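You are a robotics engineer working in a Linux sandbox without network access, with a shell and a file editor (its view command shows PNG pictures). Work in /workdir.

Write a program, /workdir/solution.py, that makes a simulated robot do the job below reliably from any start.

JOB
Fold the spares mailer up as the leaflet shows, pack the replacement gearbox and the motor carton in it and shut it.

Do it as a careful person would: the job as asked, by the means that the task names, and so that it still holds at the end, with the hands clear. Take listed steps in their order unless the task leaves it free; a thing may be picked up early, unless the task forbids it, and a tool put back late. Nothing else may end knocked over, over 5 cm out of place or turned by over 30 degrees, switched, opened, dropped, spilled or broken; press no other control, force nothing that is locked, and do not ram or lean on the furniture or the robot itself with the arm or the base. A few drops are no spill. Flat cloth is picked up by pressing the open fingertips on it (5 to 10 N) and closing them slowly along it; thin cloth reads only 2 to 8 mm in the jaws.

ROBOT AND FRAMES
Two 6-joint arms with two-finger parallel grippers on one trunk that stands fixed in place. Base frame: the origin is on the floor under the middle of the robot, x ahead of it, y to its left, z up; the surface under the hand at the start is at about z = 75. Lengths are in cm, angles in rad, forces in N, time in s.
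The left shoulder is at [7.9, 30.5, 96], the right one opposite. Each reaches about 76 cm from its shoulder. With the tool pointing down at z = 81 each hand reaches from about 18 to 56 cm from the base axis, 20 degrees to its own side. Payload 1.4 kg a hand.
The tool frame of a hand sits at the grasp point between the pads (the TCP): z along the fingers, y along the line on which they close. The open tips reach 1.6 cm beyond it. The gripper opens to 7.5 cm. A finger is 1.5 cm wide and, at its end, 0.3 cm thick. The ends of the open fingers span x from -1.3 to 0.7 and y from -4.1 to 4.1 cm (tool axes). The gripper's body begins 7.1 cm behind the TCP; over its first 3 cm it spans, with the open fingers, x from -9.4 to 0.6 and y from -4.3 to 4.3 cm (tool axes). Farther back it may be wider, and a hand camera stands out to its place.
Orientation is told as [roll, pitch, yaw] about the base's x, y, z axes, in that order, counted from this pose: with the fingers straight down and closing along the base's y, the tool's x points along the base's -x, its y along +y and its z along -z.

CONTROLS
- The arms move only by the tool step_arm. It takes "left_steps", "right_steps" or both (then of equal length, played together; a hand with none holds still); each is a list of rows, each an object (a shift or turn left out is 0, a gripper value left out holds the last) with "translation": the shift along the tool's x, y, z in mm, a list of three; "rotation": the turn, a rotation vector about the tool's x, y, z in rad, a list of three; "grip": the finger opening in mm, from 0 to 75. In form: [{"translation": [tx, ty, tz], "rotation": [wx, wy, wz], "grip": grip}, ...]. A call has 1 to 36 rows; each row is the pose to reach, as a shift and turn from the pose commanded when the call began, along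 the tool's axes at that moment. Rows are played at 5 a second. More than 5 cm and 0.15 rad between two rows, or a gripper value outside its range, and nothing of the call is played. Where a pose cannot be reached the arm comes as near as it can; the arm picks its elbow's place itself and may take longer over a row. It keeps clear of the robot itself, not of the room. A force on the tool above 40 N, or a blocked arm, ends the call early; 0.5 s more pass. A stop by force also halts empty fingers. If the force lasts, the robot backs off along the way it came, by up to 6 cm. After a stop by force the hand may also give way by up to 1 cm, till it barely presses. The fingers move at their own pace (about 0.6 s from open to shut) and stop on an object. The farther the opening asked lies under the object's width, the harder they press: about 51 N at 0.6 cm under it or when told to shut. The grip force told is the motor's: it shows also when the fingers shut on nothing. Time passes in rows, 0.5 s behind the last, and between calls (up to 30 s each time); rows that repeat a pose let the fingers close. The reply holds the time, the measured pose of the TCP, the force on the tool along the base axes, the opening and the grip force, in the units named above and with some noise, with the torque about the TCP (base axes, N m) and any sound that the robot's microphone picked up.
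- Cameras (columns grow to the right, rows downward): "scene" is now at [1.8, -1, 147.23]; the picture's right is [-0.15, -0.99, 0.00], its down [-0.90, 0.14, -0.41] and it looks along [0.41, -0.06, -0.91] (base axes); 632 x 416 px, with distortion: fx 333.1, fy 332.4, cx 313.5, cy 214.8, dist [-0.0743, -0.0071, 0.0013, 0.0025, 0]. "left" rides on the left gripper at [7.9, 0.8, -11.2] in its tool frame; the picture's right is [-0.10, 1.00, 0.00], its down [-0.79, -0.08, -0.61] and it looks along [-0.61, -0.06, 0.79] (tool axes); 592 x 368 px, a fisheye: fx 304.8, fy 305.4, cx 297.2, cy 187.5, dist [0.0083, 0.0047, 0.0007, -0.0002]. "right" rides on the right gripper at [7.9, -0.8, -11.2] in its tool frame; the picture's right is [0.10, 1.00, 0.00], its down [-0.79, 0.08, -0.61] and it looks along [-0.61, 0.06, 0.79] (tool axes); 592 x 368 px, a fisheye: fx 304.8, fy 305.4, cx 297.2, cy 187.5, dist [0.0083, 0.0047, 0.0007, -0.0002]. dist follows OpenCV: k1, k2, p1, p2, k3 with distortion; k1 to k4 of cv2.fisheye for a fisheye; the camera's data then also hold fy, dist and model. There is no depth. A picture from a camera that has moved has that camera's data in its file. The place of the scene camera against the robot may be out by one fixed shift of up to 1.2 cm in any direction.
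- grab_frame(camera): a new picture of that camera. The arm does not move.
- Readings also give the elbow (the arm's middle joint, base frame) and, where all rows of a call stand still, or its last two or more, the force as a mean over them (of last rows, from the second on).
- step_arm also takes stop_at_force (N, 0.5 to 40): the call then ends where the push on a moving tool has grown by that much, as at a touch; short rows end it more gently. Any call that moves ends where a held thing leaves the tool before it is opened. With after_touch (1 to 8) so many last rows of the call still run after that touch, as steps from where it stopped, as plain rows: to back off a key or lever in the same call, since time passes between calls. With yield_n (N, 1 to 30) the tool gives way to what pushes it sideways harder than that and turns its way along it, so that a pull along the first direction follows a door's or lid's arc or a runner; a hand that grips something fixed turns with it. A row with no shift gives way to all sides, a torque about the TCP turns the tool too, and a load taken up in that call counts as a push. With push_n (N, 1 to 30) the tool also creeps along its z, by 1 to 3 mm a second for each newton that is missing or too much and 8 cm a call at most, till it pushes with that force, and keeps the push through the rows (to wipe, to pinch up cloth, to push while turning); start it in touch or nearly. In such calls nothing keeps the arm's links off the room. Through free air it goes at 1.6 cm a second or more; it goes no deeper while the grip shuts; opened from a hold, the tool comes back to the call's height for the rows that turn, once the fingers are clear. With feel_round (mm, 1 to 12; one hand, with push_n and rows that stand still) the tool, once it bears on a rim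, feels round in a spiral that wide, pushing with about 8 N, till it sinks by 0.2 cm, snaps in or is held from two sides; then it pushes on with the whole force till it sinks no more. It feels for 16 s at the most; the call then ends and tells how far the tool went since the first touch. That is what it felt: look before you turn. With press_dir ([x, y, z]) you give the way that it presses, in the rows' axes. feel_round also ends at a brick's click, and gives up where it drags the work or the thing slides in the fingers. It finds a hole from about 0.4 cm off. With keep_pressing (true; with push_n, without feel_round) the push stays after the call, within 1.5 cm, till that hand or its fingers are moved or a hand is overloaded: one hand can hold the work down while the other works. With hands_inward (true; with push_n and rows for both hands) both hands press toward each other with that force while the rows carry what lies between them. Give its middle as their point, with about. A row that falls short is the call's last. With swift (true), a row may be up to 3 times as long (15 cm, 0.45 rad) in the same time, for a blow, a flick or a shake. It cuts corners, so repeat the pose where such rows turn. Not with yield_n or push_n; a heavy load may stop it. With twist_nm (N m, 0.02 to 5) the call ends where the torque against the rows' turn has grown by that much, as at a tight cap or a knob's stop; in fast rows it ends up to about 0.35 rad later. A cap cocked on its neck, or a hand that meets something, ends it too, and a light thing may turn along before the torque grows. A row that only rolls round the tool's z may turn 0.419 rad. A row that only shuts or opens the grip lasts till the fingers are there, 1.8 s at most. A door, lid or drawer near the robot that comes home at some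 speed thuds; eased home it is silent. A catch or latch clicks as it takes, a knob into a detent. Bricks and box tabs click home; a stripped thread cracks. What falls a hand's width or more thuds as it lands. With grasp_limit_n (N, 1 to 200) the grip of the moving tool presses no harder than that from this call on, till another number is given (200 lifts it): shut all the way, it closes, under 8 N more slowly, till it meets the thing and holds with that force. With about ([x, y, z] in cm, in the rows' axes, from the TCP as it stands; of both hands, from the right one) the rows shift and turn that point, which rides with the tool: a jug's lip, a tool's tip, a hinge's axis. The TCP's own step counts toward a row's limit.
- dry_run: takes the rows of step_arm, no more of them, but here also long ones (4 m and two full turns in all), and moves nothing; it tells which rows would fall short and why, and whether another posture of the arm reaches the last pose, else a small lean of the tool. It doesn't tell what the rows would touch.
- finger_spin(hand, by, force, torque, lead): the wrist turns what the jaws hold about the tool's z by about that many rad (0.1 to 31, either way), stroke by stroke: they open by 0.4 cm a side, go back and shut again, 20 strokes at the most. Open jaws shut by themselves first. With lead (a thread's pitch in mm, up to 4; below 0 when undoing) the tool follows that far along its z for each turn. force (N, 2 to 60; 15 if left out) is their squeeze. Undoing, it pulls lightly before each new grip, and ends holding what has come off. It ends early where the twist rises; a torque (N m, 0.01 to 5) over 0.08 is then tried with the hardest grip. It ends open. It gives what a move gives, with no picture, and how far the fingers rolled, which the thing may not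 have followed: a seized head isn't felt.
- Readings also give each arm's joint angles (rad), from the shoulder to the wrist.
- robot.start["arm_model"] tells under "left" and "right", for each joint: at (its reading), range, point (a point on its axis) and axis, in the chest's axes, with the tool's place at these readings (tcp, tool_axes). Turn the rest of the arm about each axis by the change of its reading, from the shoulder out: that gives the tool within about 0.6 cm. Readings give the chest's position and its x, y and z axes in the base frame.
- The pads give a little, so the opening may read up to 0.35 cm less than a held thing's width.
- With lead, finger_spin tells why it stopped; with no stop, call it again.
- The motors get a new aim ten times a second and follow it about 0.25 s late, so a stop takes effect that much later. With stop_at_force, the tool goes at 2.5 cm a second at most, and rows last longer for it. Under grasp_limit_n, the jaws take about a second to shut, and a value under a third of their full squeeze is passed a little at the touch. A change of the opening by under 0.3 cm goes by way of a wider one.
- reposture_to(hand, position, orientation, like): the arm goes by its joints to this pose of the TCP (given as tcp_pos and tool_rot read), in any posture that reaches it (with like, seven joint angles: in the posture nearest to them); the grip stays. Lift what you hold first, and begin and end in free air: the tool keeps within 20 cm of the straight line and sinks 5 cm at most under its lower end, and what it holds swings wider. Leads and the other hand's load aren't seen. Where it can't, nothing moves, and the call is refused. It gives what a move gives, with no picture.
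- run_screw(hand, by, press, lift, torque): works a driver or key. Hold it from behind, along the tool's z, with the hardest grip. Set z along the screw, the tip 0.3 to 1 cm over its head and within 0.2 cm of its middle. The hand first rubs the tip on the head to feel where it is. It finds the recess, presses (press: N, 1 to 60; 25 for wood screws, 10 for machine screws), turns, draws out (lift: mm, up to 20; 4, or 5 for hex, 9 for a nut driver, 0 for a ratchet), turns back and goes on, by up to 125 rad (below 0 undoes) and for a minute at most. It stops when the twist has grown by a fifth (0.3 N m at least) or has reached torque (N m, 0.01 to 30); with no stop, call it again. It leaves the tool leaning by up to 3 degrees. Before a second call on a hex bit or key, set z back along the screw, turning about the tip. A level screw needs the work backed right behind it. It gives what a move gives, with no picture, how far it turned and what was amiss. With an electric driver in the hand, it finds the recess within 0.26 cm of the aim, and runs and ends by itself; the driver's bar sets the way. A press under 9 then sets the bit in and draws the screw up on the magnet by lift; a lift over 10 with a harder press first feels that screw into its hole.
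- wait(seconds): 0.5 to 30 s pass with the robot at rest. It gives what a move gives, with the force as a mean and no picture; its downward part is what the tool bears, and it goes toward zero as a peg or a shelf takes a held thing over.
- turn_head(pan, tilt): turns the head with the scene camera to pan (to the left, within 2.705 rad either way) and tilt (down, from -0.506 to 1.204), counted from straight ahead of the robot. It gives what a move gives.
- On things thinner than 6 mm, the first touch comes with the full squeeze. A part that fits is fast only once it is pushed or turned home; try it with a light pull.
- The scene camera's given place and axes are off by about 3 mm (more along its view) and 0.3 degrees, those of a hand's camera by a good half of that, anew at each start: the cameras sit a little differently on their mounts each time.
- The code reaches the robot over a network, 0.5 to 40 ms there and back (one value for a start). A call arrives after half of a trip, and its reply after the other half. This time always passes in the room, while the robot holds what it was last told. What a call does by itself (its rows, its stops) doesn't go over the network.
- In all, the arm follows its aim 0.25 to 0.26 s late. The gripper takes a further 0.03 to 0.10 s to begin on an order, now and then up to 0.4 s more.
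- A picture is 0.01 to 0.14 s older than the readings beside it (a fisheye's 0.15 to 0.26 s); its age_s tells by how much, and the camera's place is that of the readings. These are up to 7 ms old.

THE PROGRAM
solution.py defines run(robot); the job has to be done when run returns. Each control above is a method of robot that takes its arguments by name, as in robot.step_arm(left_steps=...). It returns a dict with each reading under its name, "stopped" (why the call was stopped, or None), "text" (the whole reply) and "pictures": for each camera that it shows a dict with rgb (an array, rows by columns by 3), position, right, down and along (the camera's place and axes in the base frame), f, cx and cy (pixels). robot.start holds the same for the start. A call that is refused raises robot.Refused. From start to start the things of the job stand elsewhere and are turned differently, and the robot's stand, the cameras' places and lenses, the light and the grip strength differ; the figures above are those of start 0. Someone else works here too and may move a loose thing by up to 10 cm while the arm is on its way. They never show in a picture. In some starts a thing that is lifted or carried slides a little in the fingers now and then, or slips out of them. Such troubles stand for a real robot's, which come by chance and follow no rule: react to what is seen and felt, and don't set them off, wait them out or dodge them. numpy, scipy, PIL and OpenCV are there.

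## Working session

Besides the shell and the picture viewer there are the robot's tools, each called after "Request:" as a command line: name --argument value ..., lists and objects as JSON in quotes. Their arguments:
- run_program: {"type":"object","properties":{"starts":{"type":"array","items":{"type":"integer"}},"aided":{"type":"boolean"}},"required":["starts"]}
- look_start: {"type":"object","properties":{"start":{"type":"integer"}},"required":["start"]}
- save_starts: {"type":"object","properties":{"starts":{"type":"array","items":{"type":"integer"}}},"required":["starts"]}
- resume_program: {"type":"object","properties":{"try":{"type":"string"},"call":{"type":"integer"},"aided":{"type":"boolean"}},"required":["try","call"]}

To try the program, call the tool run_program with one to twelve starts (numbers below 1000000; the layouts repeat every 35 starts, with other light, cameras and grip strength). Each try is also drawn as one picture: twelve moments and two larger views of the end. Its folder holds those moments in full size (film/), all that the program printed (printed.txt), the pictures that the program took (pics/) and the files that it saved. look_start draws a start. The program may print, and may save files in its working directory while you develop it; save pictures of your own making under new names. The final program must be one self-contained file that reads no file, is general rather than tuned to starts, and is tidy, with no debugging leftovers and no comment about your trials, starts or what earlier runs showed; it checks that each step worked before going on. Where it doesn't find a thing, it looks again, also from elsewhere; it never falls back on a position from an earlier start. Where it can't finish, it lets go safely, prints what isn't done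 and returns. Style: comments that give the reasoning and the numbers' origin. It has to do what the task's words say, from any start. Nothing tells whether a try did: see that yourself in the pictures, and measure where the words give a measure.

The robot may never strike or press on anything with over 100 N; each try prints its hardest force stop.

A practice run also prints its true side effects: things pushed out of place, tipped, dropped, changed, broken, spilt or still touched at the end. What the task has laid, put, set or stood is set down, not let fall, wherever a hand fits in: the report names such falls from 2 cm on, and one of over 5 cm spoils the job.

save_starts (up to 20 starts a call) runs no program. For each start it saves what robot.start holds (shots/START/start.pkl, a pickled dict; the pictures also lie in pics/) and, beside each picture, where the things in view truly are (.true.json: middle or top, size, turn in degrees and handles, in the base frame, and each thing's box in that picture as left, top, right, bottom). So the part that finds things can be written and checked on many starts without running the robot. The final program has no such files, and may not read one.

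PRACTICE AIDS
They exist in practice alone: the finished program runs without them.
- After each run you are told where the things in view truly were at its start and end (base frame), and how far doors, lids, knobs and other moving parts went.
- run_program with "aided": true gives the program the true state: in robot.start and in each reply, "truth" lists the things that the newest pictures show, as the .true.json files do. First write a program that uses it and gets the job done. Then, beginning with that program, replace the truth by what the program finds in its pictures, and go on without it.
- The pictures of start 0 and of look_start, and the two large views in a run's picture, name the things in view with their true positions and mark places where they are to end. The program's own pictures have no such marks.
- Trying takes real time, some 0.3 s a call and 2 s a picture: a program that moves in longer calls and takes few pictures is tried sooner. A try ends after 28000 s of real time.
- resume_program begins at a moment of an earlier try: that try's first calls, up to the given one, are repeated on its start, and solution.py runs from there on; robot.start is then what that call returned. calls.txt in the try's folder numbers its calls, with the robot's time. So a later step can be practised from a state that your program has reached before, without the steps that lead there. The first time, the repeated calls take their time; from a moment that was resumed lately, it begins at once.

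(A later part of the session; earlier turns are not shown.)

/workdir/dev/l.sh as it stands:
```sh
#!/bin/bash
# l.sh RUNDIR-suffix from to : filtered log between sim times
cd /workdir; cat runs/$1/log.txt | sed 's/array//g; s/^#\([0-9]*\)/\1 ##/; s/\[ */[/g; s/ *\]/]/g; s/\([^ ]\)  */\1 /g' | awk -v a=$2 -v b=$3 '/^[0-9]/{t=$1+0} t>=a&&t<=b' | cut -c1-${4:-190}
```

```bash
cd /workdir; dev/l.sh 060_start89 503 560 260
```

```text
504 pack+46>park: L[37.5 15.4 26.9]F[0 1 1]w0.00 R[34.4 12.8 27.]F[0 0 0]w0.00 | 
   @ motor carton [40.6, -1.1, 76.3] 87.0 0 box(0.1,1.2,1.3)
504 look call 300 pic 58 cost 1 at [42.5 -2.2] -94 err [0.7 -0.9] 0.1 
   offset motor carton pic 58 -0.0,1.2 box(0.1,1.2,1.3)
504 look call 301 pic 59 cost 1 at [42.5 -2.1] -94 err [0.7 -0.8] 0.1 
504 ## call 301 pack('gearbox',) M[41.8, -1.3, 75.1] -94.0 t0 F=87 B=80 LID=-2 lfe=89 lbe=90 lw=95 lo=90 lt=81 li=98 rfe=89 rbe=90 rw=91 ro=90 rt=79 ri=100
   offset gearbox pic 59 0.7,-2.4 box(0.6,-2.9,1.3)
504 look call 302 pic 60 cost 1 at [42.5 -2.2] -94 err [0.7 -0.9] 0.1 
504 ## call 302 <lambda> M[41.8, -1.3, 75.1] -94.0 t0 F=87 B=80 LID=-2 lfe=89 lbe=90 lw=95 lo=90 lt=81 li=98 rfe=89 rbe=90 rw=91 ro=90 rt=79 ri=100
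504 look call 303 pic 61 cost 1 at [42.5 -2.2] -94 err [0.7 -0.9] 0.0 
504 look call 304 pic 62 cost 1 at [42.5 -2.2] -94 err [0.7 -0.9] 0.0 
504 ## call 304 fold_tuck M[41.8, -1.3, 75.1] -94.0 t0 F=87 B=80 LID=-2 lfe=89 lbe=90 lw=95 lo=90 lt=81 li=98 rfe=89 rbe=90 rw=91 ro=90 rt=79 ri=100
510 hold+11: R[6.9 5.2 8.9]F[0 0 -1]w3.51 | 
511 hold+12: R[3.7 5.2 3.8]F[0 0 -1]w3.51 | 
512 hold+13: R[3.7 5. 3.8]F[0 0 0]w0.27 | 
512 look call 308 pic 63 cost 1 at [42.4 -2.3] -96 err [0.7 -0.9] -1.0 
514 hold+20: R[3.9 4.9 3.6]F[0 0 -12]w0.27 | M[41.7, -1.4, 75.1] -96.0 t0
518 fold_tuck+17: L[3.7 -8.7 17.5]F[-1 -1 -1]w5.46 | 
520 fold_tuck+18>pinch: L[3.6 -7. 17.4]F[0 -1 -1]w0.20 | LID=2 T=12
522 fold_tuck+19: L[3.9 -9.9 12.6]F[0 -3 -2]w0.20 R[3.9 5.2 3.6]F[-1 3 -13]w0.27 | LID=-35 T=123 lw=79
535 fold_tuck+23: L[3.8 -7.8 16.3]F[1 1 0]w0.20 R[3.9 5. 3.6]F[-1 0 -12]w0.27 | LID=-11 T=58
536 fold_tuck+24: L[3.8 -7.7 16.3]F[0 0 0]w4.02 | 
541 fold_tuck+25: L[26.1 3.9 14.]F[0 0 0]w0.00 | 
541 look call 317 pic 64 cost 4 at [42.5 -2.] -95 err [0.7 -0.6] 0.8 LID:-3(-11) T:45(59) lw:92(79)
541 ## call 317 lower_lid M[41.8, -1.4, 75.1] -96.0 t0 F=87 B=79 LID=-11 T=59 lfe=89 lbe=90 lw=79 lo=90 lt=81 li=98 rfe=89 rbe=90 rw=91 ro=90 rt=79 ri=100
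546 hold+17: R[-3.9 6. 4.]F[0 -1 -1]w0.27 | M[40.0, -1.8, 75.2] -180.0 t0
   @ replacement gearbox [40.6, -4.7, 76.4] -176.0 0 box(0.6,-2.9,1.4)
   @ motor carton [40.1, -0.6, 76.3] 1.0 0 box(0.1,1.2,1.3)
546 look call 319 pic 65 cost 4 at [40.9 -3.] -182 err [0.9 -1.2] -1.6 T:47(59) lw:89(79)
548 hold+20: R[-5.3 4.4 3.7]F[0 -1 -12]w0.27 | M[40.0, -1.8, 75.2] 180.0 t0
549 let_go+4: R[-5.2 4.2 4.]F[0 -1 -1]w0.27 | 
550 let_go+5: R[-5.3 4.1 4.]F[0 0 0]w3.47 | 
554 let_go+6: R[23.3 8.2 17.8]F[0 0 1]w0.00 | 
554 look call 324 pic 66 cost 4 at [40.8 -2.9] -181 err [0.8 -1.1] -0.5 T:49(59)
557 lower_lid+21: L[6.8 0.3 3.2]F[-1 0 0]w0.00 R[11.6 0.5 15.7]F[2 2 -1]w4.99 | 
558 lower_lid+22: L[5.1 0.2 3.2]F[-2 0 -1]w0.00 R[8. -0.2 15.1]F[-2 0 0]w4.99 | M[40.0, -2.3, 75.1] 180.0 t0 LID=-8
```

```bash
cd /workdir; dev/l.sh 060_start91 14 110 200 | head -120
```

```text
16 calibrate+7>park: L[27.6 30.5 27.2]F[0 0 -1]w0.00 R[36.2 -2.4 26.9]F[0 0 1]w0.00 | 
16 look call 14 pic 8 cost 1 at [43.5 -2.6] 153 err [1.2 -1.] 0.7 
16 look call 15 pic 9 cost 1 at [43.5 -2.6] 153 err [1.2 -1.] 0.7 
16 ## call 15 square_up M[42.3, -1.6, 75.1] 152.0 t0
16 look call 16 pic 10 cost 1 at [43.5 -2.6] 153 err [1.2 -1.] 0.7 
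   find gearbox head pic 11 [43. 38.2 66.] ([42.1, 39.3, 76.0], 67.0)
   find motor carton head pic 12 [46. -32.2 57.] ([44.7, -31.2, 76.0], 62.0)
20 pick+9: L[33.1 19. 8.]F[0 0 -1]w6.49 | 
   find gearbox hand pic 13 [43.8 39.2 66.] ([42.1, 39.3, 76.0], 67.0)
22 pick+9: L[34.4 18.8 8.1]F[0 0 -1]w6.49 | 
   find gearbox hand pic 14 [43. 38. 66.] ([42.1, 39.3, 76.0], 67.0)
24 pick+9: L[32.9 18.9 7.7]F[0 0 1]w6.49 | 
   find gearbox hand pic 15 [43.8 39.2 66.] ([42.1, 39.3, 76.0], 67.0)
26 pick+9: L[34.3 18.9 8.]F[0 0 -1]w6.49 | 
   find gearbox hand pic 16 [43. 38. 66.] ([42.1, 39.3, 76.0], 67.0)
   ! FAILED pick+24 the gearbox shows in a new place at each look
27 withdraw+3: L[34.3 18.9 8.]F[0 0 0]w6.49 R[36.6 -3.7 26.9]F[0 0 0]w0.00 | 
29 withdraw+12: L[31.7 19. 14.3]F[0 0 1]w7.50 | 
30 withdraw+13: L[31.7 18.8 22.8]F[0 0 2]w7.50 | 
31 withdraw+13: R[36.6 -3.7 26.9]F[0 0 0]w0.00 | 
34 withdraw+14>park: L[27.6 30.7 27.]F[0 -1 0]w0.00 R[36.2 -2.7 27.]F[1 1 1]w0.00 | 
34 look call 32 pic 17 cost 1 at [43.5 -2.6] 153 err [1.2 -1.] 0.7 
34 look call 33 pic 18 cost 1 at [43.5 -2.6] 153 err [1.2 -1.] 0.7 
   find gearbox head pic 19 [43. 38.2 66.] ([42.1, 39.3, 76.0], 67.0)
   find motor carton head pic 20 [46. -32.2 57.] ([44.7, -31.2, 76.0], 62.0)
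37 pick+9: L[33.1 19.2 7.8]F[0 0 1]w6.49 | 
   find gearbox hand pic 21 [43.8 39.2 66.] ([42.1, 39.3, 76.0], 67.0)
39 pick+9: L[34.3 18.7 7.9]F[0 0 0]w6.49 | 
   find gearbox hand pic 22 [43. 38. 66.] ([42.1, 39.3, 76.0], 67.0)
41 pick+9: L[32.9 18.9 7.7]F[0 0 1]w6.49 | 
   find gearbox hand pic 23 [43.8 39.2 66.] ([42.1, 39.3, 76.0], 67.0)
43 pick+9: L[34.3 18.8 8.]F[0 0 0]w6.49 | 
   find gearbox hand pic 24 [43. 37.8 66.] ([42.1, 39.3, 76.0], 67.0)
   ! FAILED pick+24 the gearbox shows in a new place at each look
44 withdraw+3: L[34.3 18.9 8.]F[0 0 0]w6.49 R[36.1 -2.6 27.]F[0 0 0]w0.00 | 
46 withdraw+12: L[31.6 18.8 14.2]F[0 0 1]w7.48 | 
47 withdraw+13: L[31.6 18.8 23.]F[0 0 1]w7.48 | 
48 withdraw+13: R[36.1 -2.6 27.]F[0 0 0]w0.00 | 
51 withdraw+14>park: L[27.4 30.7 26.9]F[0 0 0]w0.00 R[36.2 -2.6 27.]F[0 0 0]w0.00 | 
51 look call 49 pic 25 cost 2 at [43.5 -2.6] 153 err [1.2 -1.] 0.7 
51 look call 50 pic 26 cost 1 at [43.5 -2.6] 153 err [1.2 -1.] 0.7 
   find gearbox head pic 27 [43. 38.2 66.] ([42.1, 39.3, 76.0], 67.0)
   find motor carton head pic 28 [46. -32.2 57.] ([44.7, -31.2, 76.0], 62.0)
55 pick+9: L[33.2 19. 8.]F[0 0 -1]w6.51 | 
   find gearbox hand pic 29 [43.8 39.2 66.] ([42.1, 39.3, 76.0], 67.0)
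57 pick+9: L[34.3 18.8 8.]F[0 0 -1]w6.51 | 
   find gearbox hand pic 30 [43. 38. 66.] ([42.1, 39.3, 76.0], 67.0)
59 pick+9: L[32.8 19.1 7.7]F[0 0 2]w6.51 | 
   find gearbox hand pic 31 [43.8 39.2 66.] ([42.1, 39.3, 76.0], 67.0)
60 pick+9: L[34.3 18.8 8.]F[0 0 0]w6.51 | 
   find gearbox hand pic 32 [43. 38. 66.] ([42.1, 39.3, 76.0], 67.0)
   ! FAILED pick+24 the gearbox shows in a new place at each look
61 withdraw+3: L[34.3 18.9 8.]F[0 0 0]w6.51 R[36.2 -2.6 27.]F[0 0 0]w0.00 | 
64 withdraw+12: L[31.8 18.7 14.1]F[-1 0 2]w7.50 | 
65 withdraw+13: L[31.7 18.6 22.9]F[-1 0 2]w7.50 | 
65 withdraw+13: R[36.1 -2.6 27.]F[0 0 0]w0.00 | 
68 withdraw+14>park: L[27.5 30.6 27.]F[0 0 0]w0.00 R[36.2 -2.6 27.]F[0 0 0]w0.00 | 
68 look call 66 pic 33 cost 1 at [43.5 -2.6] 153 err [1.2 -1.] 0.7 
68 look call 67 pic 34 cost 1 at [43.5 -2.6] 153 err [1.2 -1.] 0.7 
   find gearbox head pic 35 [43. 38.2 66.] ([42.1, 39.3, 76.0], 67.0)
   find motor carton head pic 36 [46. -32.2 57.] ([44.7, -31.2, 76.0], 62.0)
72 pick+9: L[33. 19.1 8.1]F[0 0 -1]w6.47 | 
   find gearbox hand pic 37 [43.8 39.2 66.] ([42.1, 39.3, 76.0], 67.0)
74 pick+9: L[34.2 18.8 7.9]F[0 0 0]w6.47 | 
   find gearbox hand pic 38 [43.8 39.5 66.] ([42.1, 39.3, 76.0], 67.0)
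77 pick+25: L[37.4 19.1 0.6]F[0 0 -1]w6.47 | 
78 pick+27: L[37.5 19.1 0.6]F[0 0 -1]w2.52 | 
79 pick+28>carry: L[36.1 19. 3.8]F[-1 0 3]w2.52 | 
82 put_down+1>carry: L[35.6 20.9 4.]F[0 0 2]w2.52 | 
84 put_down+2>carry: L[36.6 19.5 0.8]F[1 -1 -3]w2.52 | 
85 set_aside+12>put_down: L[36.6 19.3 0.9]F[0 -1 -2]w6.01 | 
86 set_aside+12>put_down: L[35.5 21.5 6.9]F[-1 1 2]w6.01 | 
88 set_aside+13>park: L[27.7 30.6 26.9]F[0 1 1]w0.00 | 
   @ replacement gearbox [41.4, 39.2, 76.0] -1.0 0 
88 look call 82 pic 39 cost 1 at [43.5 -2.6] 153 err [1.2 -1.] 0.7 
   find gearbox head pic 40 [42.5 38.2 0.] ([41.4, 39.2, 76.0], -1.0)
   find motor carton head pic 41 [46. -32.2 57.] ([44.7, -31.2, 76.0], 62.0)
91 pick+9: R[28.2 -15.4 7.8]F[0 0 1]w6.49 | 
   find motor carton hand pic 42 [45.8 -32.2 63.] ([44.7, -31.2, 76.0], 62.0)
94 pick+25: R[25.4 -15.8 0.7]F[0 0 -1]w6.49 | 
95 pick+27: R[25.4 -15.8 0.6]F[0 0 -1]w2.71 | 
96 pick+28>carry: R[26.7 -15.4 3.8]F[0 0 2]w2.71 | 
99 put_down+1>carry: R[21. -22.1 4.4]F[0 -1 -1]w2.71 | 
100 put_down+2>carry: R[20.2 -23.6 0.8]F[0 -1 -1]w2.71 | 
101 set_aside+12>put_down: R[20.2 -23.6 0.8]F[0 -1 -1]w6.01 | 
102 set_aside+12>put_down: R[21.4 -21.5 6.8]F[0 0 1]w6.01 | 
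105 set_aside+13>park: R[36.4 -2.5 26.8]F[0 1 2]w0.00 | 
   @ motor carton [54.2, -30.5, 76.0] 0.0 0 
105 look call 95 pic 43 cost 1 at [43.5 -2.6] 153 err [1.2 -1.] 0.7 
   find gearbox head pic 44 [42.5 38.2 0.] ([41.4, 39.2, 76.0], -1.0)
   find motor carton head pic 45 [55.5 -31.8 357.] ([54.2, -30.5, 76.0], 0.0)
109 slide_blank+26: L[8.4 4.4 -0.4]F[0 0 -6]w0.00 R[16. -4.1 0.3]F[0 0 -8]w0.00 | 
```

```bash
cd /workdir; for d in runs/05[2-9]_start* runs/060_start*; do [ -f $d/log.txt ] || continue; a=$(grep -m1 "^#.* fold_tuck" $d/log.txt | grep -o "lw=[0-9]*\|rw=[0-9]*" | tr '\n' ' '); b=$(grep -m1 "^#.* lower_lid" $d/log.txt | grep -o "lw=[0-9]*\|rw=[0-9]*\| T=[0-9]*\|LID=[-0-9]*" | tr '\n' ' '); c=$(grep -m1 "fold_tuck+19" $d/log.txt | sed 's/array//g; s/\[ */[/g; s/ *\]/]/g; s/  */ /g' | sed 's/R\[.*|/|/' | cut -c1-110); echo "${d#runs/} $a -> $b :: $c"; done | grep "lw" | tail -80
```

```text
054_start21 lw=93 rw=94  -> LID=2  T=46 lw=93 rw=93  :: 507 fold_tuck+19: L[2.9 -9.3 14.8]F[-1 -8 -3]w0.20 | M[45.6, 1.9, 75.2] -97.0 t0 F=83 LID=-7 T=99
054_start26 lw=96 rw=97  -> LID=2  T=45 lw=96 rw=97  :: 492 fold_tuck+19: L[2.5 -9.2 14.7]F[-1 -8 -4]w0.22 | M[45.4, -1.8, 75.2] -96.0 t1 F=82 LID=-4 T=96
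054_start3 lw=96 rw=99  -> LID=2  T=44 lw=96 rw=99  :: 524 fold_tuck+19: L[2.7 -9.2 14.9]F[-1 -8 -4]w0.21 | M[45.0, -1.1, 75.2] -95.0 t0 F=83 LID=-2 T=94
054_start32 lw=94 rw=91  -> LID=2  T=46 lw=94 rw=91  :: 513 fold_tuck+19: L[2.6 -9.4 14.7]F[-1 -7 -4]w0.22 | M[44.8, 0.1, 75.2] -95.0 t0 F=83 LID=-6 T=99
054_start33 lw=93 rw=92  ->  T=47 lw=93 rw=92  :: 533 fold_tuck+19: L[2.3 -9.5 14.7]F[0 -8 -4]w0.21 | M[44.7, -0.2, 75.2] -95.0 t0 F=83 LID=-6 T=98
054_start7 lw=94 rw=94  -> LID=-2  T=46 lw=94 rw=94  :: 498 fold_tuck+19: L[2.6 -9.3 14.8]F[-1 -9 -4]w0.23 | M[45.9, 1.5, 75.1] -96.0 t0 F=82 LID=-10 T=99 lt=88 li=91
055_start10 lw=98 rw=93  -> LID=2  T=46 lw=98 rw=92  :: 486 fold_tuck+19: L[2.6 -9.1 14.8]F[-1 -9 -4]w0.23 | M[43.8, -1.4, 75.2] -98.0 t0 F=82 LID=-6 T=98
055_start12 lw=92 rw=96  -> LID=2  T=47 lw=92 rw=96  :: 487 fold_tuck+19: L[2.6 -9.3 14.6]F[-2 -10 -4]w0.22 | M[43.8, -2.0, 75.2] -97.0 t0 F=83 LID=-8 T=100
055_start18 lw=97 rw=95  -> LID=2  T=44 lw=97 rw=95  :: 538 fold_tuck+19: L[2.4 -9.3 15.]F[-1 -7 -4]w0.21 | M[45.3, 0.9, 75.2] -97.0 t1 F=82 LID=-2 T=95
055_start23 lw=98 rw=94  -> LID=-12  T=62 lw=87 rw=94  :: 538 fold_tuck+19: L[3.3 -9.3 13.3]F[-1 -9 -4]w0.22 | M[43.0, -1.6, 75.1] -102.0 t0 LID=-30 T=119 lw=87
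055_start36 lw=100 rw=99  ->  T=47 lw=100 rw=99  :: 515 fold_tuck+19: L[2.3 -9.1 14.6]F[0 -7 -3]w0.21 | M[45.6, -0.9, 75.2] -97.0 t0 F=82 B=80 LID=-9 T=100 rt=84 
055_start40 lw=97 rw=95  -> LID=2  T=44 lw=97 rw=95  :: 530 fold_tuck+19: L[2.7 -9.3 14.8]F[-1 -8 -4]w0.22 | M[44.5, -0.1, 75.2] -97.0 t0 F=82 LID=-2 T=95
055_start41 lw=95 rw=97  -> LID=2  T=44 lw=96 rw=97  :: 517 fold_tuck+19: L[2.6 -9.2 14.8]F[-2 -9 -4]w0.22 | M[44.8, -1.3, 75.2] -97.0 t0 F=83 LID=-3 T=95
055_start43 lw=91 rw=98  ->  T=48 lw=90 rw=98  :: 514 fold_tuck+19: L[2.5 -9.5 14.6]F[-1 -9 -4]w0.22 | M[44.4, -1.3, 75.2] -96.0 t0 F=82 LID=-7 T=100
055_start44 lw=97 rw=100  -> LID=2  T=45 lw=97 rw=100  :: 517 fold_tuck+19: L[2.5 -9.4 14.7]F[-1 -8 -4]w0.23 | M[43.7, -1.4, 75.2] -97.0 t0 F=83 LID=-5 T=97
055_start46 lw=95 rw=95  -> LID=2  T=46 lw=95 rw=95  :: 482 fold_tuck+19: L[2.8 -9.2 14.7]F[-2 -10 -4]w0.22 | M[44.2, -1.3, 75.2] -99.0 t0 F=83 LID=-6 T=99
056_start35 lw=97 rw=94  -> LID=2  T=45 lw=97 rw=94  :: 500 fold_tuck+19: L[3. -9.2 14.8]F[-2 -10 -5]w0.23 | M[45.2, -1.2, 75.2] -99.0 t0 F=82 LID=-6 T=97 rt=84 ri=95
056_start37 lw=98 rw=93  -> LID=2  T=45 lw=98 rw=93  :: 512 fold_tuck+19: L[2.7 -9.3 14.7]F[-1 -8 -4]w0.22 | M[45.2, -1.5, 75.2] -96.0 t1 F=82 LID=-3 T=96
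056_start39 lw=98 rw=94  -> LID=2  T=46 lw=98 rw=94  :: 491 fold_tuck+19: L[2.5 -9.1 14.7]F[-1 -9 -4]w0.20 | M[44.9, -0.6, 75.1] -98.0 t0 F=83 LID=-7 T=99
056_start48 lw=100 rw=96  -> LID=2  T=46 lw=100 rw=95  :: 502 fold_tuck+19: L[2.6 -9.4 14.9]F[0 -7 -3]w0.21 | M[45.3, 0.0, 75.2] -101.0 t0 F=83 LID=-6 T=98
056_start49 lw=96 rw=93  -> LID=2  T=45 lw=97 rw=93  :: 519 fold_tuck+19: L[2.8 -9.1 14.7]F[-3 -11 -4]w0.20 | M[44.9, -1.6, 75.2] -98.0 t1 F=82 LID=-3 T=96
056_start50 lw=97 rw=96  -> LID=2  T=46 lw=97 rw=96  :: 522 fold_tuck+19: L[2.6 -9.3 14.6]F[0 -6 -4]w0.22 | M[44.7, -0.9, 75.2] -97.0 t0 F=83 LID=-8 T=99
056_start51 lw=98 rw=95  -> LID=2  T=46 lw=98 rw=95  :: 503 fold_tuck+19: L[2.8 -9.5 14.7]F[-1 -8 -3]w0.22 | M[44.9, -0.9, 75.2] -97.0 t0 F=82 LID=-6 T=98
056_start52 lw=98 rw=96  -> LID=2  T=48 lw=96 rw=96  :: 494 fold_tuck+19: L[3. -9.3 14.4]F[-3 -10 -4]w0.23 | M[44.2, -0.1, 75.2] -100.0 t1 F=82 LID=-11 T=102
056_start54 lw=96 rw=98  -> LID=2  T=45 lw=96 rw=97  :: 517 fold_tuck+19: L[2.8 -9.3 14.8]F[-2 -9 -5]w0.22 | M[44.1, -2.5, 75.1] -99.0 t0 F=82 LID=-3 T=96
056_start55 lw=98 rw=98  -> LID=2  T=46 lw=98 rw=98  :: 497 fold_tuck+19: L[2.8 -9.2 14.7]F[-2 -10 -4]w0.21 | M[44.2, -1.3, 75.2] -99.0 t0 F=83 B=80 LID=-7 T=98 rt=85
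056_start57 lw=97 rw=93  -> LID=2  T=45 lw=97 rw=93  :: 511 fold_tuck+19: L[2.8 -9.6 14.7]F[-1 -7 -4]w0.22 | M[45.5, 1.0, 75.2] -101.0 t0 F=83 LID=-4 T=97
056_start59 lw=99 rw=93  -> LID=2  T=45 lw=99 rw=93  :: 521 fold_tuck+19: L[2.7 -9.2 14.7]F[-2 -9 -4]w0.20 | M[44.9, -1.8, 75.2] -97.0 t0 F=83 LID=-4 T=97
057_start60 lw=98 rw=94  -> LID=2  T=46 lw=98 rw=94  :: 531 fold_tuck+19: L[2.9 -9.4 14.6]F[-2 -9 -4]w0.22 | M[43.4, -0.3, 75.2] -98.0 t1 F=83 LID=-5 T=98
057_start61 lw=94 rw=94  -> LID=2  T=45 lw=94 rw=93  :: 511 fold_tuck+19: L[2.6 -9. 14.6]F[-2 -10 -5]w0.21 | M[44.1, -2.4, 75.2] -98.0 t0 F=84 LID=-5 T=97
057_start62 lw=99 rw=96  -> LID=2  T=45 lw=99 rw=96  :: 522 fold_tuck+19: L[2.7 -9.4 14.7]F[-2 -9 -4]w0.22 | M[45.3, -1.9, 75.2] -100.0 t0 F=83 LID=-4 T=96
057_start63 lw=95 rw=92  ->  T=46 lw=95 rw=91  :: 544 fold_tuck+19: L[2.5 -9.1 14.5]F[-3 -10 -5]w0.21 | M[44.1, -2.8, 75.2] -97.0 t0 F=83 LID=-7 T=99
057_start64 lw=97 rw=95  ->  T=47 lw=97 rw=95  :: 524 fold_tuck+19: L[2.8 -9.1 14.7]F[-3 -10 -5]w0.21 | M[44.2, -0.5, 75.2] -96.0 t0 F=83 LID=-8 T=100
057_start65 lw=96 rw=97  -> LID=2  T=45 lw=97 rw=97  :: 538 fold_tuck+19: L[2.6 -9.3 14.7]F[0 -6 -3]w0.21 | M[44.4, 0.7, 75.2] -97.0 t0 F=83 LID=-4 T=96
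057_start66 lw=100 rw=94  -> LID=2  T=46 lw=100 rw=94  :: 530 fold_tuck+19: L[2.8 -9.4 14.8]F[-2 -10 -5]w0.21 | M[45.5, 1.1, 75.1] -102.0 t0 F=83 LID=-5 T=98
057_start69 lw=96 rw=94  -> LID=2  T=46 lw=97 rw=94  :: 519 fold_tuck+19: L[2.5 -9.2 14.6]F[-1 -8 -4]w0.23 | M[45.4, -1.2, 75.2] -95.0 t0 F=83 LID=-6 T=97
059_start70 lw=96 rw=93  -> LID=2  T=45 lw=96 rw=93  :: 544 fold_tuck+19: L[2.9 -9.3 14.7]F[-2 -10 -4]w0.20 | M[43.5, -1.0, 75.2] -101.0 t0 F=83 LID=-4 T=96
059_start71 lw=97 rw=95  -> LID=2  T=45 lw=97 rw=95  :: 525 fold_tuck+19: L[2.6 -9.3 14.8]F[-1 -8 -3]w0.21 | M[44.5, -0.9, 75.2] -99.0 t0 F=82 LID=-5 T=97
059_start72 lw=96 rw=80  ->  T=47 lw=97 rw=80  :: 560 fold_tuck+19: L[2.6 -8.9 14.8]F[-1 -8 -4]w0.22 | M[44.8, -2.0, 75.2] -96.0 t0 F=83 B=80 LID=-9 T=100 rt=85
059_start74 lw=101 rw=94  -> LID=2  T=45 lw=101 rw=94  :: 508 fold_tuck+19: L[2.9 -9.4 14.7]F[-1 -8 -4]w0.20 | M[46.1, -0.2, 75.2] -96.0 t0 F=83 LID=-4 T=97
059_start75 lw=96 rw=94  -> LID=2  T=45 lw=97 rw=94  :: 548 fold_tuck+19: L[3. -9.1 14.8]F[-2 -10 -4]w0.21 | M[44.2, -0.7, 75.2] -99.0 t0 F=83 B=79 LID=-5 T=96 lt=84 
059_start77 lw=98 rw=95  -> LID=2  T=45 lw=98 rw=95  :: 518 fold_tuck+19: L[2.8 -9.4 14.9]F[-2 -10 -4]w0.22 | M[45.4, -0.3, 75.2] -98.0 t0 F=83 B=79 LID=-4 T=96 lt=84
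059_start79 lw=96 rw=97  -> LID=2  T=46 lw=96 rw=97  :: 524 fold_tuck+19: L[2.4 -9.4 14.7]F[-1 -8 -4]w0.22 | M[44.3, -2.0, 75.2] -100.0 t0 F=82 LID=-5 T=97
059_start82 lw=95 rw=95  ->  T=48 lw=93 rw=95  :: 505 fold_tuck+19: L[2.4 -9.4 14.5]F[0 -7 -4]w0.21 | M[45.8, -1.8, 75.2] -97.0 t0 F=83 LID=-10 T=102
059_start85 lw=94 rw=96  -> LID=2  T=46 lw=95 rw=96  :: 628 fold_tuck+19: L[2.6 -9.2 14.7]F[-2 -9 -4]w0.23 | M[43.6, -0.8, 75.2] -94.0 t0 F=83 LID=-6 T=98
059_start86 lw=98 rw=100  ->  T=46 lw=98 rw=100  :: 560 fold_tuck+19: L[2.6 -9.2 14.9]F[-2 -9 -4]w0.22 | M[44.5, -1.1, 75.2] -95.0 t0 F=83 LID=-6 T=98
060_start83 lw=96 rw=172  ->  T=47 lw=97 rw=103  :: 602 fold_tuck+19: L[2.6 -9.3 14.9]F[0 -7 -4]w0.20 | M[44.9, 0.0, 75.2] -96.0 t1 F=82 LID=-6 T=99
060_start84 lw=96 rw=95  -> LID=2  T=45 lw=97 rw=95  :: 579 fold_tuck+19: L[2.7 -9.1 14.9]F[-2 -10 -4]w0.21 | M[43.8, -0.5, 75.2] -94.0 t0 F=83 LID=-2 T=96
060_start87 lw=95 rw=96  -> LID=2  T=46 lw=95 rw=96  :: 524 fold_tuck+19: L[2.8 -9.4 14.6]F[-2 -10 -5]w0.23 | M[44.6, -0.2, 75.2] -99.0 t0 F=82 LID=-8 T=99
060_start89 lw=95 rw=91  -> LID=-11  T=59 lw=79 rw=91  :: 522 fold_tuck+19: L[3.9 -9.9 12.6]F[0 -3 -2]w0.20 | LID=-35 T=123 lw=79
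060_start90 lw=98 rw=96  -> LID=2  T=46 lw=98 rw=96  :: 674 fold_tuck+19: L[2.7 -9.5 14.6]F[-1 -8 -4]w0.23 | M[44.2, -1.4, 75.2] -97.0 t0 F=84 LID=-6 T=98
060_start91 lw=95 rw=93  -> LID=2  T=46 lw=95 rw=93  :: 572 fold_tuck+19: L[2.7 -9.2 14.7]F[-1 -8 -3]w0.21 | M[45.5, 0.7, 75.2] -95.0 t0 F=84 LID=-5 T=98
060_start92 lw=98 rw=90  -> LID=2  T=45 lw=98 rw=90  :: 568 fold_tuck+19: L[3. -9.5 14.8]F[-2 -8 -4]w0.20 | M[45.3, 1.3, 75.2] -100.0 t1 F=81 LID=-3 T=97
060_start94 lw=98 rw=172  -> LID=2  T=45 lw=98 rw=103  :: 652 fold_tuck+19: L[2.6 -9.2 14.7]F[-2 -8 -4]w0.20 | M[43.4, -1.5, 75.2] -94.0 t1 F=84 LID=-3 T=96
060_start95 lw=96 rw=103  ->  T=46 lw=96 rw=103  :: 611 fold_tuck+19: L[2.7 -9.1 14.7]F[-2 -9 -4]w0.20 | M[44.8, -0.6, 75.2] -95.0 t0 F=83 B=80 LID=-6 T=97 rt=84
```

```bash
cd /workdir; cat src/p1.py
```

```text
"""Fold a roll-end mailer, pack the gearbox and the motor carton in it and shut it.

The blank is slid square to the robot, and its long walls are raised by one hand from each side.
The box is then turned to face the robot. The hands take turns to hold its front wall and to work
on their own end: they fold the ears in, roll the side walls over them and fold the lid's wings.
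The parts are set down inside, the box is turned sideways again, and the lid is tucked in.

Two things shape every step. The card springs back to about 0.6 of the angle it was bent to, less
8 degrees, so each crease is bent far past square and held there for a while. And the arms are soft
and misread their own pose, so they are calibrated on the blank, and push by leading their joints.

Lengths are in cm and in the base frame, forces in N; creases and leans are in degrees.
"""
import re
from functools import partial

import cv2
import numpy as np
from scipy.spatial.transform import Rotation

TABLE = 75.0                        # height of the table top, from the task
UP = np.array([0.0, 0.0, 1.0])
HANDS = ("left", "right")
SIGN = {"left": 1, "right": -1}     # the side of the base's y axis that an arm is on
OTHER = {"left": "right", "right": "left"}


class Failed(Exception):
    """A step went wrong; the text says what was seen or felt."""


def unit(v):
    v = np.asarray(v, float)
    return v / np.linalg.norm(v, axis=-1, keepdims=True)


def turn(vector):
    """The matrix of a rotation vector."""
    return cv2.Rodrigues(np.asarray(vector, float))[0]


def turn_of(matrix):
    """The rotation vector of a matrix."""
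    return Rotation.from_matrix(matrix).as_rotvec()


def about_z(angle):
    return turn([0, 0, angle])


def wrap(angle, period=2 * np.pi):
    return (angle + period / 2) % period - period / 2


def cosd(degrees):
    return np.cos(np.radians(degrees))


def sind(degrees):
    return np.sin(np.radians(degrees))


# ------------------------------------------------------------------------------------ arms

# Link lengths and joint ranges are those of robot.start["arm_model"].
SHOULDER = np.array([6.0, 30.0, 96.0])
SHOULDER_OFFSET, UPPER_ARM, FOREARM, ELBOW_OFFSET, WRIST_LINK = 2.0, 26.4, 24.5, 6.0, 7.4
WRIST_IN_TOOL = np.array([-4.4, 0.0, -16.63])
JOINT_LOW = np.array([-2.58, -1.536, 0.035, -1.536, 0.035, -2.059])
JOINT_HIGH = np.array([3.019, 2.059, 3.054, 1.536, 3.106, 2.059])
STIFFNESS = np.array([80, 80, 80, 10, 10, 10]) * 100.0   # N cm/rad: joint torque over joint lag
TOOL_DOWN = np.diag([-1.0, 1.0, -1.0])
PLATE = (18.3, 88.2)                # the hand's bulk must be ahead of this x or above this z (by dry_run)
WRIST_MOTOR = 7.0                   # how far it stands out from the wrist, as the head camera shows
TIP = np.array([0.0, 0.0, 1.3])     # where the shut fingertips touch, in the tool frame


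def forward(hand, q):
    """The fingertips' place and the tool's axes, and each joint's place and axis."""
    s = SIGN[hand]
    shoulder = SHOULDER * [1, s, 1]
    plane = about_z(-s * q[0])
    pivot = shoulder + plane[:, 0] * SHOULDER_OFFSET
    elbow = pivot + plane @ turn([0, q[1], 0]) @ [0, 0, UPPER_ARM]
    fore = plane @ turn([0, q[1] + q[2] - np.pi / 2, 0])
    knuckle = elbow + fore @ [FOREARM, 0, ELBOW_OFFSET]
    link = fore @ turn([0, q[3] - np.pi / 2, 0])
    wrist = knuckle - link[:, 2] * WRIST_LINK
    flange = link @ turn([s * (q[4] - np.pi / 2), 0, 0])
    axes = flange @ about_z(s * q[5]) @ TOOL_DOWN
    places = np.array([shoulder, pivot, elbow, knuckle, wrist, wrist])
    spins = np.array([-s * UP, plane[:, 1], plane[:, 1], plane[:, 1], s * link[:, 0], s * flange[:, 2]])
    return wrist + axes @ (TIP - WRIST_IN_TOOL), axes, places, spins


def inverse(hand, tip, axes):
    """The joint angles for a pose, and the room (rad) left to the nearest limit."""
    s = SIGN[hand]
    wrist = tip + axes @ (WRIST_IN_TOOL - TIP) - SHOULDER * [1, s, 1]
    bearing = np.arctan2(wrist[1], wrist[0])
    local = about_z(-bearing) @ axes @ TOOL_DOWN
    pitch = np.arctan2(local[0, 2], local[2, 2])
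    roll = -np.arcsin(np.clip(local[1, 2], -1, 1))
    spin = np.arctan2(local[1, 0], local[1, 1])
    out = np.hypot(wrist[0], wrist[1]) - SHOULDER_OFFSET + WRIST_LINK * np.sin(pitch)
    up = wrist[2] + WRIST_LINK * np.cos(pitch)
    fore, span = np.hypot(FOREARM, ELBOW_OFFSET), np.hypot(out, up)
    bend = np.arccos(np.clip((span ** 2 - UPPER_ARM ** 2 - fore ** 2) / (2 * UPPER_ARM * fore), -1, 1))
    lift = np.arctan2(out, up) - np.arctan2(fore * np.sin(bend), UPPER_ARM + fore * np.cos(bend))
    elbow = bend + np.arctan2(ELBOW_OFFSET, FOREARM)
    q = np.array([-s * bearing, lift, elbow, pitch + np.pi - lift - elbow, np.pi / 2 + s * roll, s * spin])
    return q, min((q - JOINT_LOW).min(), (JOINT_HIGH - q).min(), (UPPER_ARM + fore - span) / 10)


class Pose:
    """The point between the fingertips, the tool's axes, the opening and the force (N) to exert."""

    def __init__(self, tip, axes, grip=0.0, force=(0, 0, 0)):
        self.tip, self.axes, self.grip, self.force = np.asarray(tip, float), axes, grip, np.asarray(force, float)

    def shifted(self, by):
        return Pose(self.tip + by, self.axes, self.grip, self.force)

    def raised(self, by):
        return self.shifted(by * UP)

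    def backed(self, by):
        """Drawn back along the fingers."""
        return self.shifted(-by * self.axes[:, 2])

    def gripping(self, grip):
        return Pose(self.tip, self.axes, grip, self.force)

    def pushing(self, force):
        return Pose(self.tip, self.axes, self.grip, force * np.ones(3))

    def carried(self, start, end):
        """Riding with the mailer from one place (x, y, yaw) to another."""
        swing = about_z(end[2] - start[2])
        return Pose(swing @ (self.tip - [*start[:2], 0]) + [*end[:2], 0], swing @ self.axes, self.grip)

    def bulk(self):
        """The middles of the hand's bulky parts: camera, wrist, the body's corners and the fingers' roots."""
        pairs = [(-7.8, 3, -8.5), (-1, 3, -8.5), (-6, self.grip / 2 + 1, -5.5), (-1, self.grip / 2 + 0.7, -4.5)]
        points = [(8.5, 0, -12), WRIST_IN_TOOL] + [(x, s * y, z) for x, y, z in pairs for s in (1, -1)]
        return self.tip + (points - TIP) @ self.axes.T

    def toward(self, other, share):
        swing = turn(share * turn_of(other.axes @ self.axes.T))
        return Pose(self.tip + share * (other.tip - self.tip), swing @ self.axes, other.grip,
                    self.force + share * (other.force - self.force))


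class Arms:
    """Moves the hands to true poses; `error(hand, q)` tells how the truth differs from the readings."""

    def __init__(self, robot, error):
        self.robot, self.error, self.reply = robot, error, robot.start
        self.clicks = 0                 # how many have been heard
        self.rack = (np.inf, -np.inf)   # the near corner of the rack to the right of the table, once it is seen
        self.sent = {hand: self.reading(hand) for hand in HANDS}
        self.aim = {hand: self.pose(hand) for hand in HANDS}

    def call(self, control, **arguments):
        self.reply = getattr(self.robot, control)(**arguments)
        self.clicks += "click" in self.reply["text"]

    def joints(self, hand):
        return np.delete(np.array(self.reply[hand + "_joint angles"], float), 2)  # the third is a dummy

    def width(self, hand):
        return self.reply[hand + "_width"]

    def reading(self, hand):
        axes = Rotation.from_euler("xyz", self.reply[hand + "_tool_rot"]).as_matrix() @ TOOL_DOWN
        return Pose(self.reply[hand + "_tcp_pos"] + axes @ TIP, axes, self.width(hand))

    def pose(self, hand):
        """Where the hand truly is."""
        read, off = self.reading(hand), self.error(hand, self.joints(hand))
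        return Pose(read.tip + off[:3], turn(off[3:]) @ read.axes, read.grip)

    def order(self, hand, pose):
        """The pose to command so that the hand truly comes to `pose`."""
        asked = pose
        for _ in range(2):
            off = self.error(hand, inverse(hand, asked.tip, asked.axes)[0])
            asked = Pose(pose.tip - off[:3], turn(-off[3:]) @ pose.axes, pose.grip)
        if pose.force.any():
            # The joints are springs: lead each by the torque that the force asks of it.
            q = inverse(hand, asked.tip, asked.axes)[0]
            tip, _, places, spins = forward(hand, q)
            lead = np.cross(spins, tip - places) @ pose.force / STIFFNESS
            asked = Pose(*forward(hand, q + lead)[:2], pose.grip)
        for _ in range(20):             # tip the hand forward until its camera is off the robot's plate
            if np.any(asked.bulk()[0, ::2] > PLATE):
                break
            asked.axes = turn([0, 0.02, 0]) @ asked.axes
        return asked

    def exerted(self, hand):
        """The force at the fingertips, from how far the joints lag; friction blurs each lag alike."""
        q, sent = self.joints(hand), self.sent[hand]
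        tip, _, places, spins = forward(hand, q)
        lag = inverse(hand, sent.tip, sent.axes)[0] - q
        return np.linalg.lstsq(np.cross(spins, tip - places) / STIFFNESS[:, None], lag, rcond=None)[0]

    def room(self, hand, pose):
        """How far a pose is from the joints' ends (rad), and from the robot's own plate and the rack (dm)."""
        asked = self.order(hand, pose)
        q, joints = inverse(hand, asked.tip, asked.axes)
        x, _, z = asked.bulk().T
        plate = min(np.maximum(x - PLATE[0], z - PLATE[1]).min(), asked.tip[0] - PLATE[0] + 1.5)
        _, _, places, spins = forward(hand, q)
        x, y, _ = np.vstack([pose.bulk(), places[4] + WRIST_MOTOR * SIGN[hand] * spins[4]]).T
        rack = np.maximum(self.rack[0] - x, y - self.rack[1]).min() - 4         # the radius of those parts
        return min(joints, plate / 10, rack / 10)

    def sweep(self, hand, pose):
        """A way through free air on which each joint turns steadily, so that none meets its end."""
        ends = self.aim[hand], pose
        first, last = (inverse(hand, asked.tip, asked.axes)[0] for asked in (self.order(hand, end) for end in ends))
        path = []
        for share in (0.2, 0.4, 0.6, 0.8):
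            q = first + share * (last - first)
            (tip, axes, _, _), off = forward(hand, q), self.error(hand, q)
            height = ends[0].toward(pose, share).tip[2]
            path.append(Pose([*(tip + off[:3])[:2], height], turn(off[3:]) @ axes, pose.grip))
        return path + [pose]

    def move(self, paths, speed=20.0, settle=0, tries=3):
        """Take each hand named in `paths` through its poses at `speed` cm/s, in step with the other."""
        paths = {hand: [path] if isinstance(path, Pose) else list(path) for hand, path in paths.items()}
        rows = {hand: [self.aim[hand]] for hand in paths}
        for leg in range(max(map(len, paths.values()))):
            ends = {hand: (rows[hand][-1], path[min(leg, len(path) - 1)]) for hand, path in paths.items()}
            # Five rows are played a second, and a row may turn by 0.15 rad at most.
            asked = [(self.order(hand, a), self.order(hand, b)) for hand, (a, b) in ends.items()]
            count = int(np.ceil(max(max(np.linalg.norm(b.tip - a.tip) / (speed / 5),
                                        np.linalg.norm(turn_of(b.axes @ a.axes.T)) / 0.12, 1)
                                    for a, b in asked)))
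            for a, b in ends.values():
                if b.tip[2] < TABLE + 0.8:      # land at 2.5 cm/s, or the touch is a blow
                    count = max(count, int(np.ceil((a.tip[2] - b.tip[2]) / 0.51)))
            for hand, (a, b) in ends.items():
                rows[hand] += [a.toward(b, (k + 1) / count) for k in range(count)]
        rows = {hand: poses[1:] + poses[-1:] * settle for hand, poses in rows.items()}
        for first in range(0, len(next(iter(rows.values()))), 36):
            self._play({hand: poses[first:first + 36] for hand, poses in rows.items()}, tries)

    def wait(self, seconds):
        self.call("wait", seconds=seconds)

    def steps(self, hand, orders):
        """The rows of step_arm for poses to command."""
        origin = self.sent[hand]
        return [{"translation": (10 * (origin.axes.T @ (p.tip - p.axes @ TIP - origin.tip) + TIP)).tolist(),
                 "rotation": turn_of(origin.axes.T @ p.axes).tolist(),
                 "grip": float(np.clip(10 * p.grip, 0, 75))} for p in orders]

    def reaches(self, hand, poses):
        steps = self.steps(hand, [self.order(hand, pose) for pose in poses])
        return "fall short" not in self.robot.dry_run(**{hand + "_steps": steps})["text"]

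    def _play(self, rows, tries):
        orders = {hand: [self.sent[hand]] for hand in rows}
        for hand, poses in rows.items():
            for pose in poses:
                last, asked = orders[hand][-1], self.order(hand, pose)
                for _ in range(3):      # at a joint's end, give up some of the lean rather than the place
                    q = inverse(hand, asked.tip, asked.axes)[0]
                    asked.axes = forward(hand, np.clip(q, JOINT_LOW + 0.02, JOINT_HIGH - 0.02))[1]
                angle = np.linalg.norm(turn_of(asked.axes @ last.axes.T))
                asked.axes = last.toward(asked, 0.148 / max(angle, 0.148)).axes
                orders[hand].append(asked)
        self.call("step_arm", **{hand + "_steps": self.steps(hand, orders[hand][1:]) for hand in rows})
        for hand in rows:
            self.sent[hand], self.aim[hand] = orders[hand][-1], rows[hand][-1]
        stopped, text = self.reply["stopped"], self.reply["text"]
        if not stopped and "out of reach" not in text:
            return
        # A stop slackens both arms. Most come from the joints' friction on top of a push, or from jaws
        # that close further as card gives way, so the rest of the way is tried again, slowly.
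        done = re.search(r"row (\d+)", text)
        rest = {hand: rows[hand][int(done[1]) - bool(stopped):] if done else [] for hand in rows}
        rest = {hand: rest.get(hand, []) + [self.aim[hand]] for hand in HANDS}
        short = max(map(float, re.findall(r"short by ([\d.]+) cm", text)), default=0)
        self.anchor()
        if "click" in text:             # a tab has gone home, and the push has done its work
            rest.update({hand: [self.aim[hand]] for hand in rows})
        if tries > 1 and "leant on" not in text:
            self.move(rest, 6, 1, tries - 1)
        elif stopped or short > 1.5 or any(np.linalg.norm(self.aim[h].tip - rest[h][-1].tip) > 2 for h in rows):
            raise Failed(stopped or "a pose is out of reach")

    def anchor(self):
        """Make the commanded poses known again, by commanding those that are read."""
        for hand in HANDS:
            self.sent[hand], self.aim[hand] = self.reading(hand), self.pose(hand).gripping(self.aim[hand].grip)
            try:
                self.call("reposture_to", hand=hand, position=self.reply[hand + "_tcp_pos"],
                          orientation=self.reply[hand + "_tool_rot"])
            except self.robot.Refused:
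                pass                    # the reading is within a few millimetres of the command anyway
```

```bash
cd /workdir; grep "^#" runs/060_start90/log.txt | cut -c1-60 | tail -9; dev/l.sh 060_start90 440 600 170 | grep -v "withdraw\|park" | head -90
```

```text
#418 call 258 wing('left',) M[42.3, 0.1, 75.2] -88.0 t0 F=87
#457 call 274 pack('gearbox',) M[42.6, -0.1, 75.2] -90.0 t0 
#494 call 297 pack('motor carton',) M[42.8, -0.1, 75.1] -90.
#519 call 311 pack('gearbox',) M[42.2, -0.2, 75.1] -93.0 t0 
#606 call 360 <lambda> M[42.1, -0.1, 75.1] -91.0 t0 F=87 B=8
#664 call 387 fold_tuck M[42.1, -0.2, 75.1] -93.0 t0 F=87 B=
#693 call 396 lower_lid M[44.0, -1.1, 75.1] -95.0 t0 F=84 B=
#718 call 408 shut M[41.2, 1.0, 75.1] 179.0 t0 F=85 B=79 LID
#771 end M[41.2, 1.4, 75.1] -178.0 t0 F=91 B=89 LID=94 T=86 
440 wing+23: L[5.8 -3.2 10.7]F[-1 2 2]w4.03 | LID=1
442 wing+24: L[2.9 -5.8 11.6]F[-2 -3 -1]w4.03 | LID=-6 lw=163
457 wing+27: L[19.9 3.1 12.8]F[1 1 2]w0.00 | LID=-2 lw=161
457 look call 274 pic 54 cost 2 at [43.2 -0.1] 270 err [0.6 0.] 0.1 lbe:79(90) lw:95(161)
457 ## call 274 pack('gearbox',) M[42.6, -0.1, 75.2] -90.0 t0 F=87 B=80 LID=-2 lfe=89 lbe=90 lw=161 lo=90 lt=81 li=98 rfe=89 rbe=90 rw=96 ro=90 rt=80 ri=99
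459 hold+20: R[3.6 5.1 3.8]F[0 0 -12]w0.27 | 
460 let_go+4: R[3.4 5. 4.]F[0 0 -1]w0.27 | 
461 let_go+5: R[3.5 4.9 4.]F[0 0 -1]w3.46 | 
465 let_go+6: R[17.9 4.1 10.9]F[1 1 1]w0.00 | lw=95
468 look call 280 pic 55 cost 1 at [43.2 -0.] 270 err [0.5 0.1] -0.1 lbe:79(90)
   offset gearbox pic 55 None 
   offset gearbox pic 55 None 
   find gearbox head pic 56 [49. 46. 6.] ([48.0, 44.7, 76.0], -179.0)
   ! SHIFT 1.2
471 pick+9: L[45.7 -3.9 8.1]F[0 0 -1]w6.54 | 
   find gearbox hand pic 57 [49. 45. 0.] ([48.0, 44.7, 76.0], -179.0)
   ! SHIFT 1.2
473 pick+9: L[45.3 -3.9 7.8]F[0 0 0]w6.54 | 
   find gearbox hand pic 58 [49. 44.8 0.] ([48.0, 44.7, 76.0], -179.0)
   ! SHIFT 1.2
476 pick+25: L[44.9 -6.8 0.7]F[0 -1 -1]w6.54 | 
477 pick+27: L[44.9 -6.9 0.8]F[0 -1 -1]w2.51 | 
478 pick+28>carry: L[44.8 -5.5 4.]F[0 0 1]w2.51 | 
484 pack+26>carry: L[0. 3.1 8.]F[0 0 0]w2.51 | 
   @ replacement gearbox [39.5, 1.5, 83.4] 90.0 8 box(1.6,3.2,8.4)
   offset gearbox pic 59 1.6,4.1 box(1.6,3.2,8.4)
486 pack+33>carry: L[-0.9 -2.5 1.3]F[0 -1 -1]w2.51 | 
487 pack+43: L[-0.9 -2.8 1.5]F[0 -1 -1]w3.00 | 
488 pack+44: L[-0.8 -2.4 3.]F[0 0 1]w3.00 | 
491 pack+45: L[20. 5. 10.7]F[0 0 2]w0.00 | 
   @ replacement gearbox [45.0, 0.8, 76.3] 89.0 0 box(0.9,-2.2,1.3)
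494 look call 296 pic 60 cost 1 at [43.3 -0.1] 270 err [0.5 0.] -0.3 lbe:79(90)
   offset gearbox pic 60 1.0,-2.1 box(0.9,-2.2,1.3)
494 look call 297 pic 61 cost 1 at [43.3 -0.1] 270 err [0.5 0.] -0.3 lbe:79(90)
494 ## call 297 pack('motor carton',) M[42.8, -0.1, 75.1] -90.0 t0 F=87 B=80 LID=-2 lfe=89 lbe=90 lw=95 lo=90 lt=81 li=98 rfe=89 rbe=90 rw=96 ro=90 rt=80 ri=100
   offset motor carton pic 61 None 
   offset motor carton pic 61 None 
   find motor carton head pic 62 [54.2 -34. 183.] ([53.3, -33.4, 76.0], -180.0)
498 pick+9: R[34. -7.9 8.1]F[0 0 -1]w6.54 | 
   find motor carton hand pic 63 [54.2 -33.5 180.] ([53.3, -33.4, 76.0], -180.0)
501 pick+25: R[33.4 -10.9 0.7]F[0 0 -1]w6.54 | 
502 pick+27: R[33.3 -11.1 0.7]F[0 0 -1]w2.74 | 
503 pick+28>carry: R[33.3 -9.7 3.9]F[0 1 1]w2.74 | 
508 pack+26>carry: R[-0.2 3. 8.2]F[0 0 -1]w2.74 | 
510 pack+33>carry: R[-0. 1.5 1.4]F[0 0 -1]w2.74 | 
512 pack+43: R[-0.1 1.5 1.4]F[0 0 -1]w3.23 | M[42.2, -0.2, 75.1] -93.0 t0
513 pack+44: R[0.2 1.8 3.]F[1 0 2]w3.23 | 
515 pack+45: R[20. 4.8 10.8]F[0 0 1]w0.00 | 
   @ motor carton [41.1, -0.5, 76.3] -93.0 0 box(-0.4,1.1,1.3)
519 look call 310 pic 64 cost 1 at [42.7 -0.2] 268 err [0.5 0.] 0.6 lbe:79(90)
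   offset motor carton pic 64 -0.2,0.9 box(-0.4,1.1,1.3)
519 look call 311 pic 65 cost 1 at [42.7 -0.2] 268 err [0.5 0.] 0.5 lbe:79(90)
519 ## call 311 pack('gearbox',) M[42.2, -0.2, 75.1] -93.0 t0 F=87 B=80 LID=-2 lfe=89 lbe=90 lw=95 lo=90 lt=81 li=98 rfe=89 rbe=90 rw=96 ro=90 rt=80 ri=100
   offset gearbox pic 65 1.3,-3.0 box(1.2,-3.2,1.3)
   offset gearbox pic 65 1.3,-3.0 box(1.2,-3.2,1.3)
524 pack+38: L[0.7 1.8 7.7]F[0 0 1]w0.00 | 
526 pack+39: L[-0.2 -2.9 3.3]F[-1 -2 -7]w4.22 | M[43.2, -1.0, 75.1] -93.0 t0
527 pack+40: L[0.1 -3. 2.2]F[0 -2 -4]w0.00 | M[44.1, -0.9, 75.1] -95.0 t0
   ! FAILED carry+5 the part isn't in the fingers
   @ replacement gearbox [47.4, 0.0, 76.3] 85.0 0 box(1.2,-3.2,1.3)
   @ motor carton [43.1, -1.2, 76.3] -95.0 0 box(-0.4,1.0,1.3)
535 look call 320 pic 66 cost 1 at [44.6 -0.9] 266 err [0.5 -0.] 0.8 lbe:79(90)
   offset gearbox pic 66 1.3,-3.1 box(1.2,-3.2,1.3)
   offset gearbox pic 66 1.3,-3.1 box(1.2,-3.2,1.3)
541 pack+38: L[0.7 1.8 7.6]F[0 0 1]w0.00 | 
542 pack+39: L[0.5 -2.3 3.1]F[-2 -4 -9]w4.22 | 
544 pack+40: L[0.1 -3.2 2.8]F[-1 -2 -6]w0.00 | M[45.3, -1.5, 75.1] -88.0 t0
   ! FAILED carry+5 the part isn't in the fingers
   @ replacement gearbox [48.5, -0.2, 76.3] 92.0 0 box(1.2,-3.2,1.3)
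   @ motor carton [43.7, -1.5, 76.3] -94.0 0 box(0.1,1.6,1.3)
552 look call 329 pic 67 cost 1 at [45.8 -1.4] 272 err [0.5 0.1] -0.4 lbe:80(90)
   offset gearbox pic 67 1.2,-3.0 box(1.2,-3.2,1.3)
   offset gearbox pic 67 1.2,-3.0 box(1.2,-3.2,1.3)
557 pack+38: L[0.8 1.8 7.5]F[0 0 1]w0.00 | 
559 pack+39: L[0.1 -3.1 2.6]F[-1 -1 -4]w4.18 | M[45.8, -1.8, 75.1] -89.0 t0
560 pack+40: L[0.2 -3.3 2.3]F[0 0 -3]w0.00 | M[48.8, -2.1, 75.1] -91.0 t0
   ! FAILED carry+5 the part isn't in the fingers
   @ replacement gearbox [52.0, -1.2, 76.3] 89.0 0 box(1.0,-3.2,1.3)
   @ motor carton [46.5, -2.0, 76.3] -92.0 0 box(0.1,2.3,1.3)
568 look call 338 pic 68 cost 1 at [49.4 -2.] 269 err [0.6 0.1] -0.3 lbe:80(90)
574 hold+11: L[7. 5.1 8.9]F[0 0 -1]w3.50 | 
575 hold+12: L[3.6 5. 3.9]F[0 0 -1]w3.50 | 
576 hold+13: L[3.5 4.7 4.]F[0 0 -1]w0.27 | 
576 look call 342 pic 69 cost 1 at [49.7 -2.] 270 err [0.7 0.1] 0.0 lbe:80(90)
578 hold+17: L[5.5 12.1 3.9]F[0 0 0]w0.27 | M[41.9, -0.2, 75.2] -90.0 t0
   @ replacement gearbox [45.1, 0.8, 76.4] 90.0 0 box(1.0,-3.2,1.4)
   @ motor carton [39.6, -0.2, 76.3] -91.0 0 box(0.0,2.3,1.3)
578 look call 344 pic 70 cost 1 at [42.4 -0.1] 270 err [0.5 0.1] 0.1 lbe:80(90)
579 hold+20: L[3.7 5. 3.7]F[0 1 -11]w0.27 | 
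581 let_go+4: L[3.5 4.8 3.9]F[0 1 0]w0.27 | 
```

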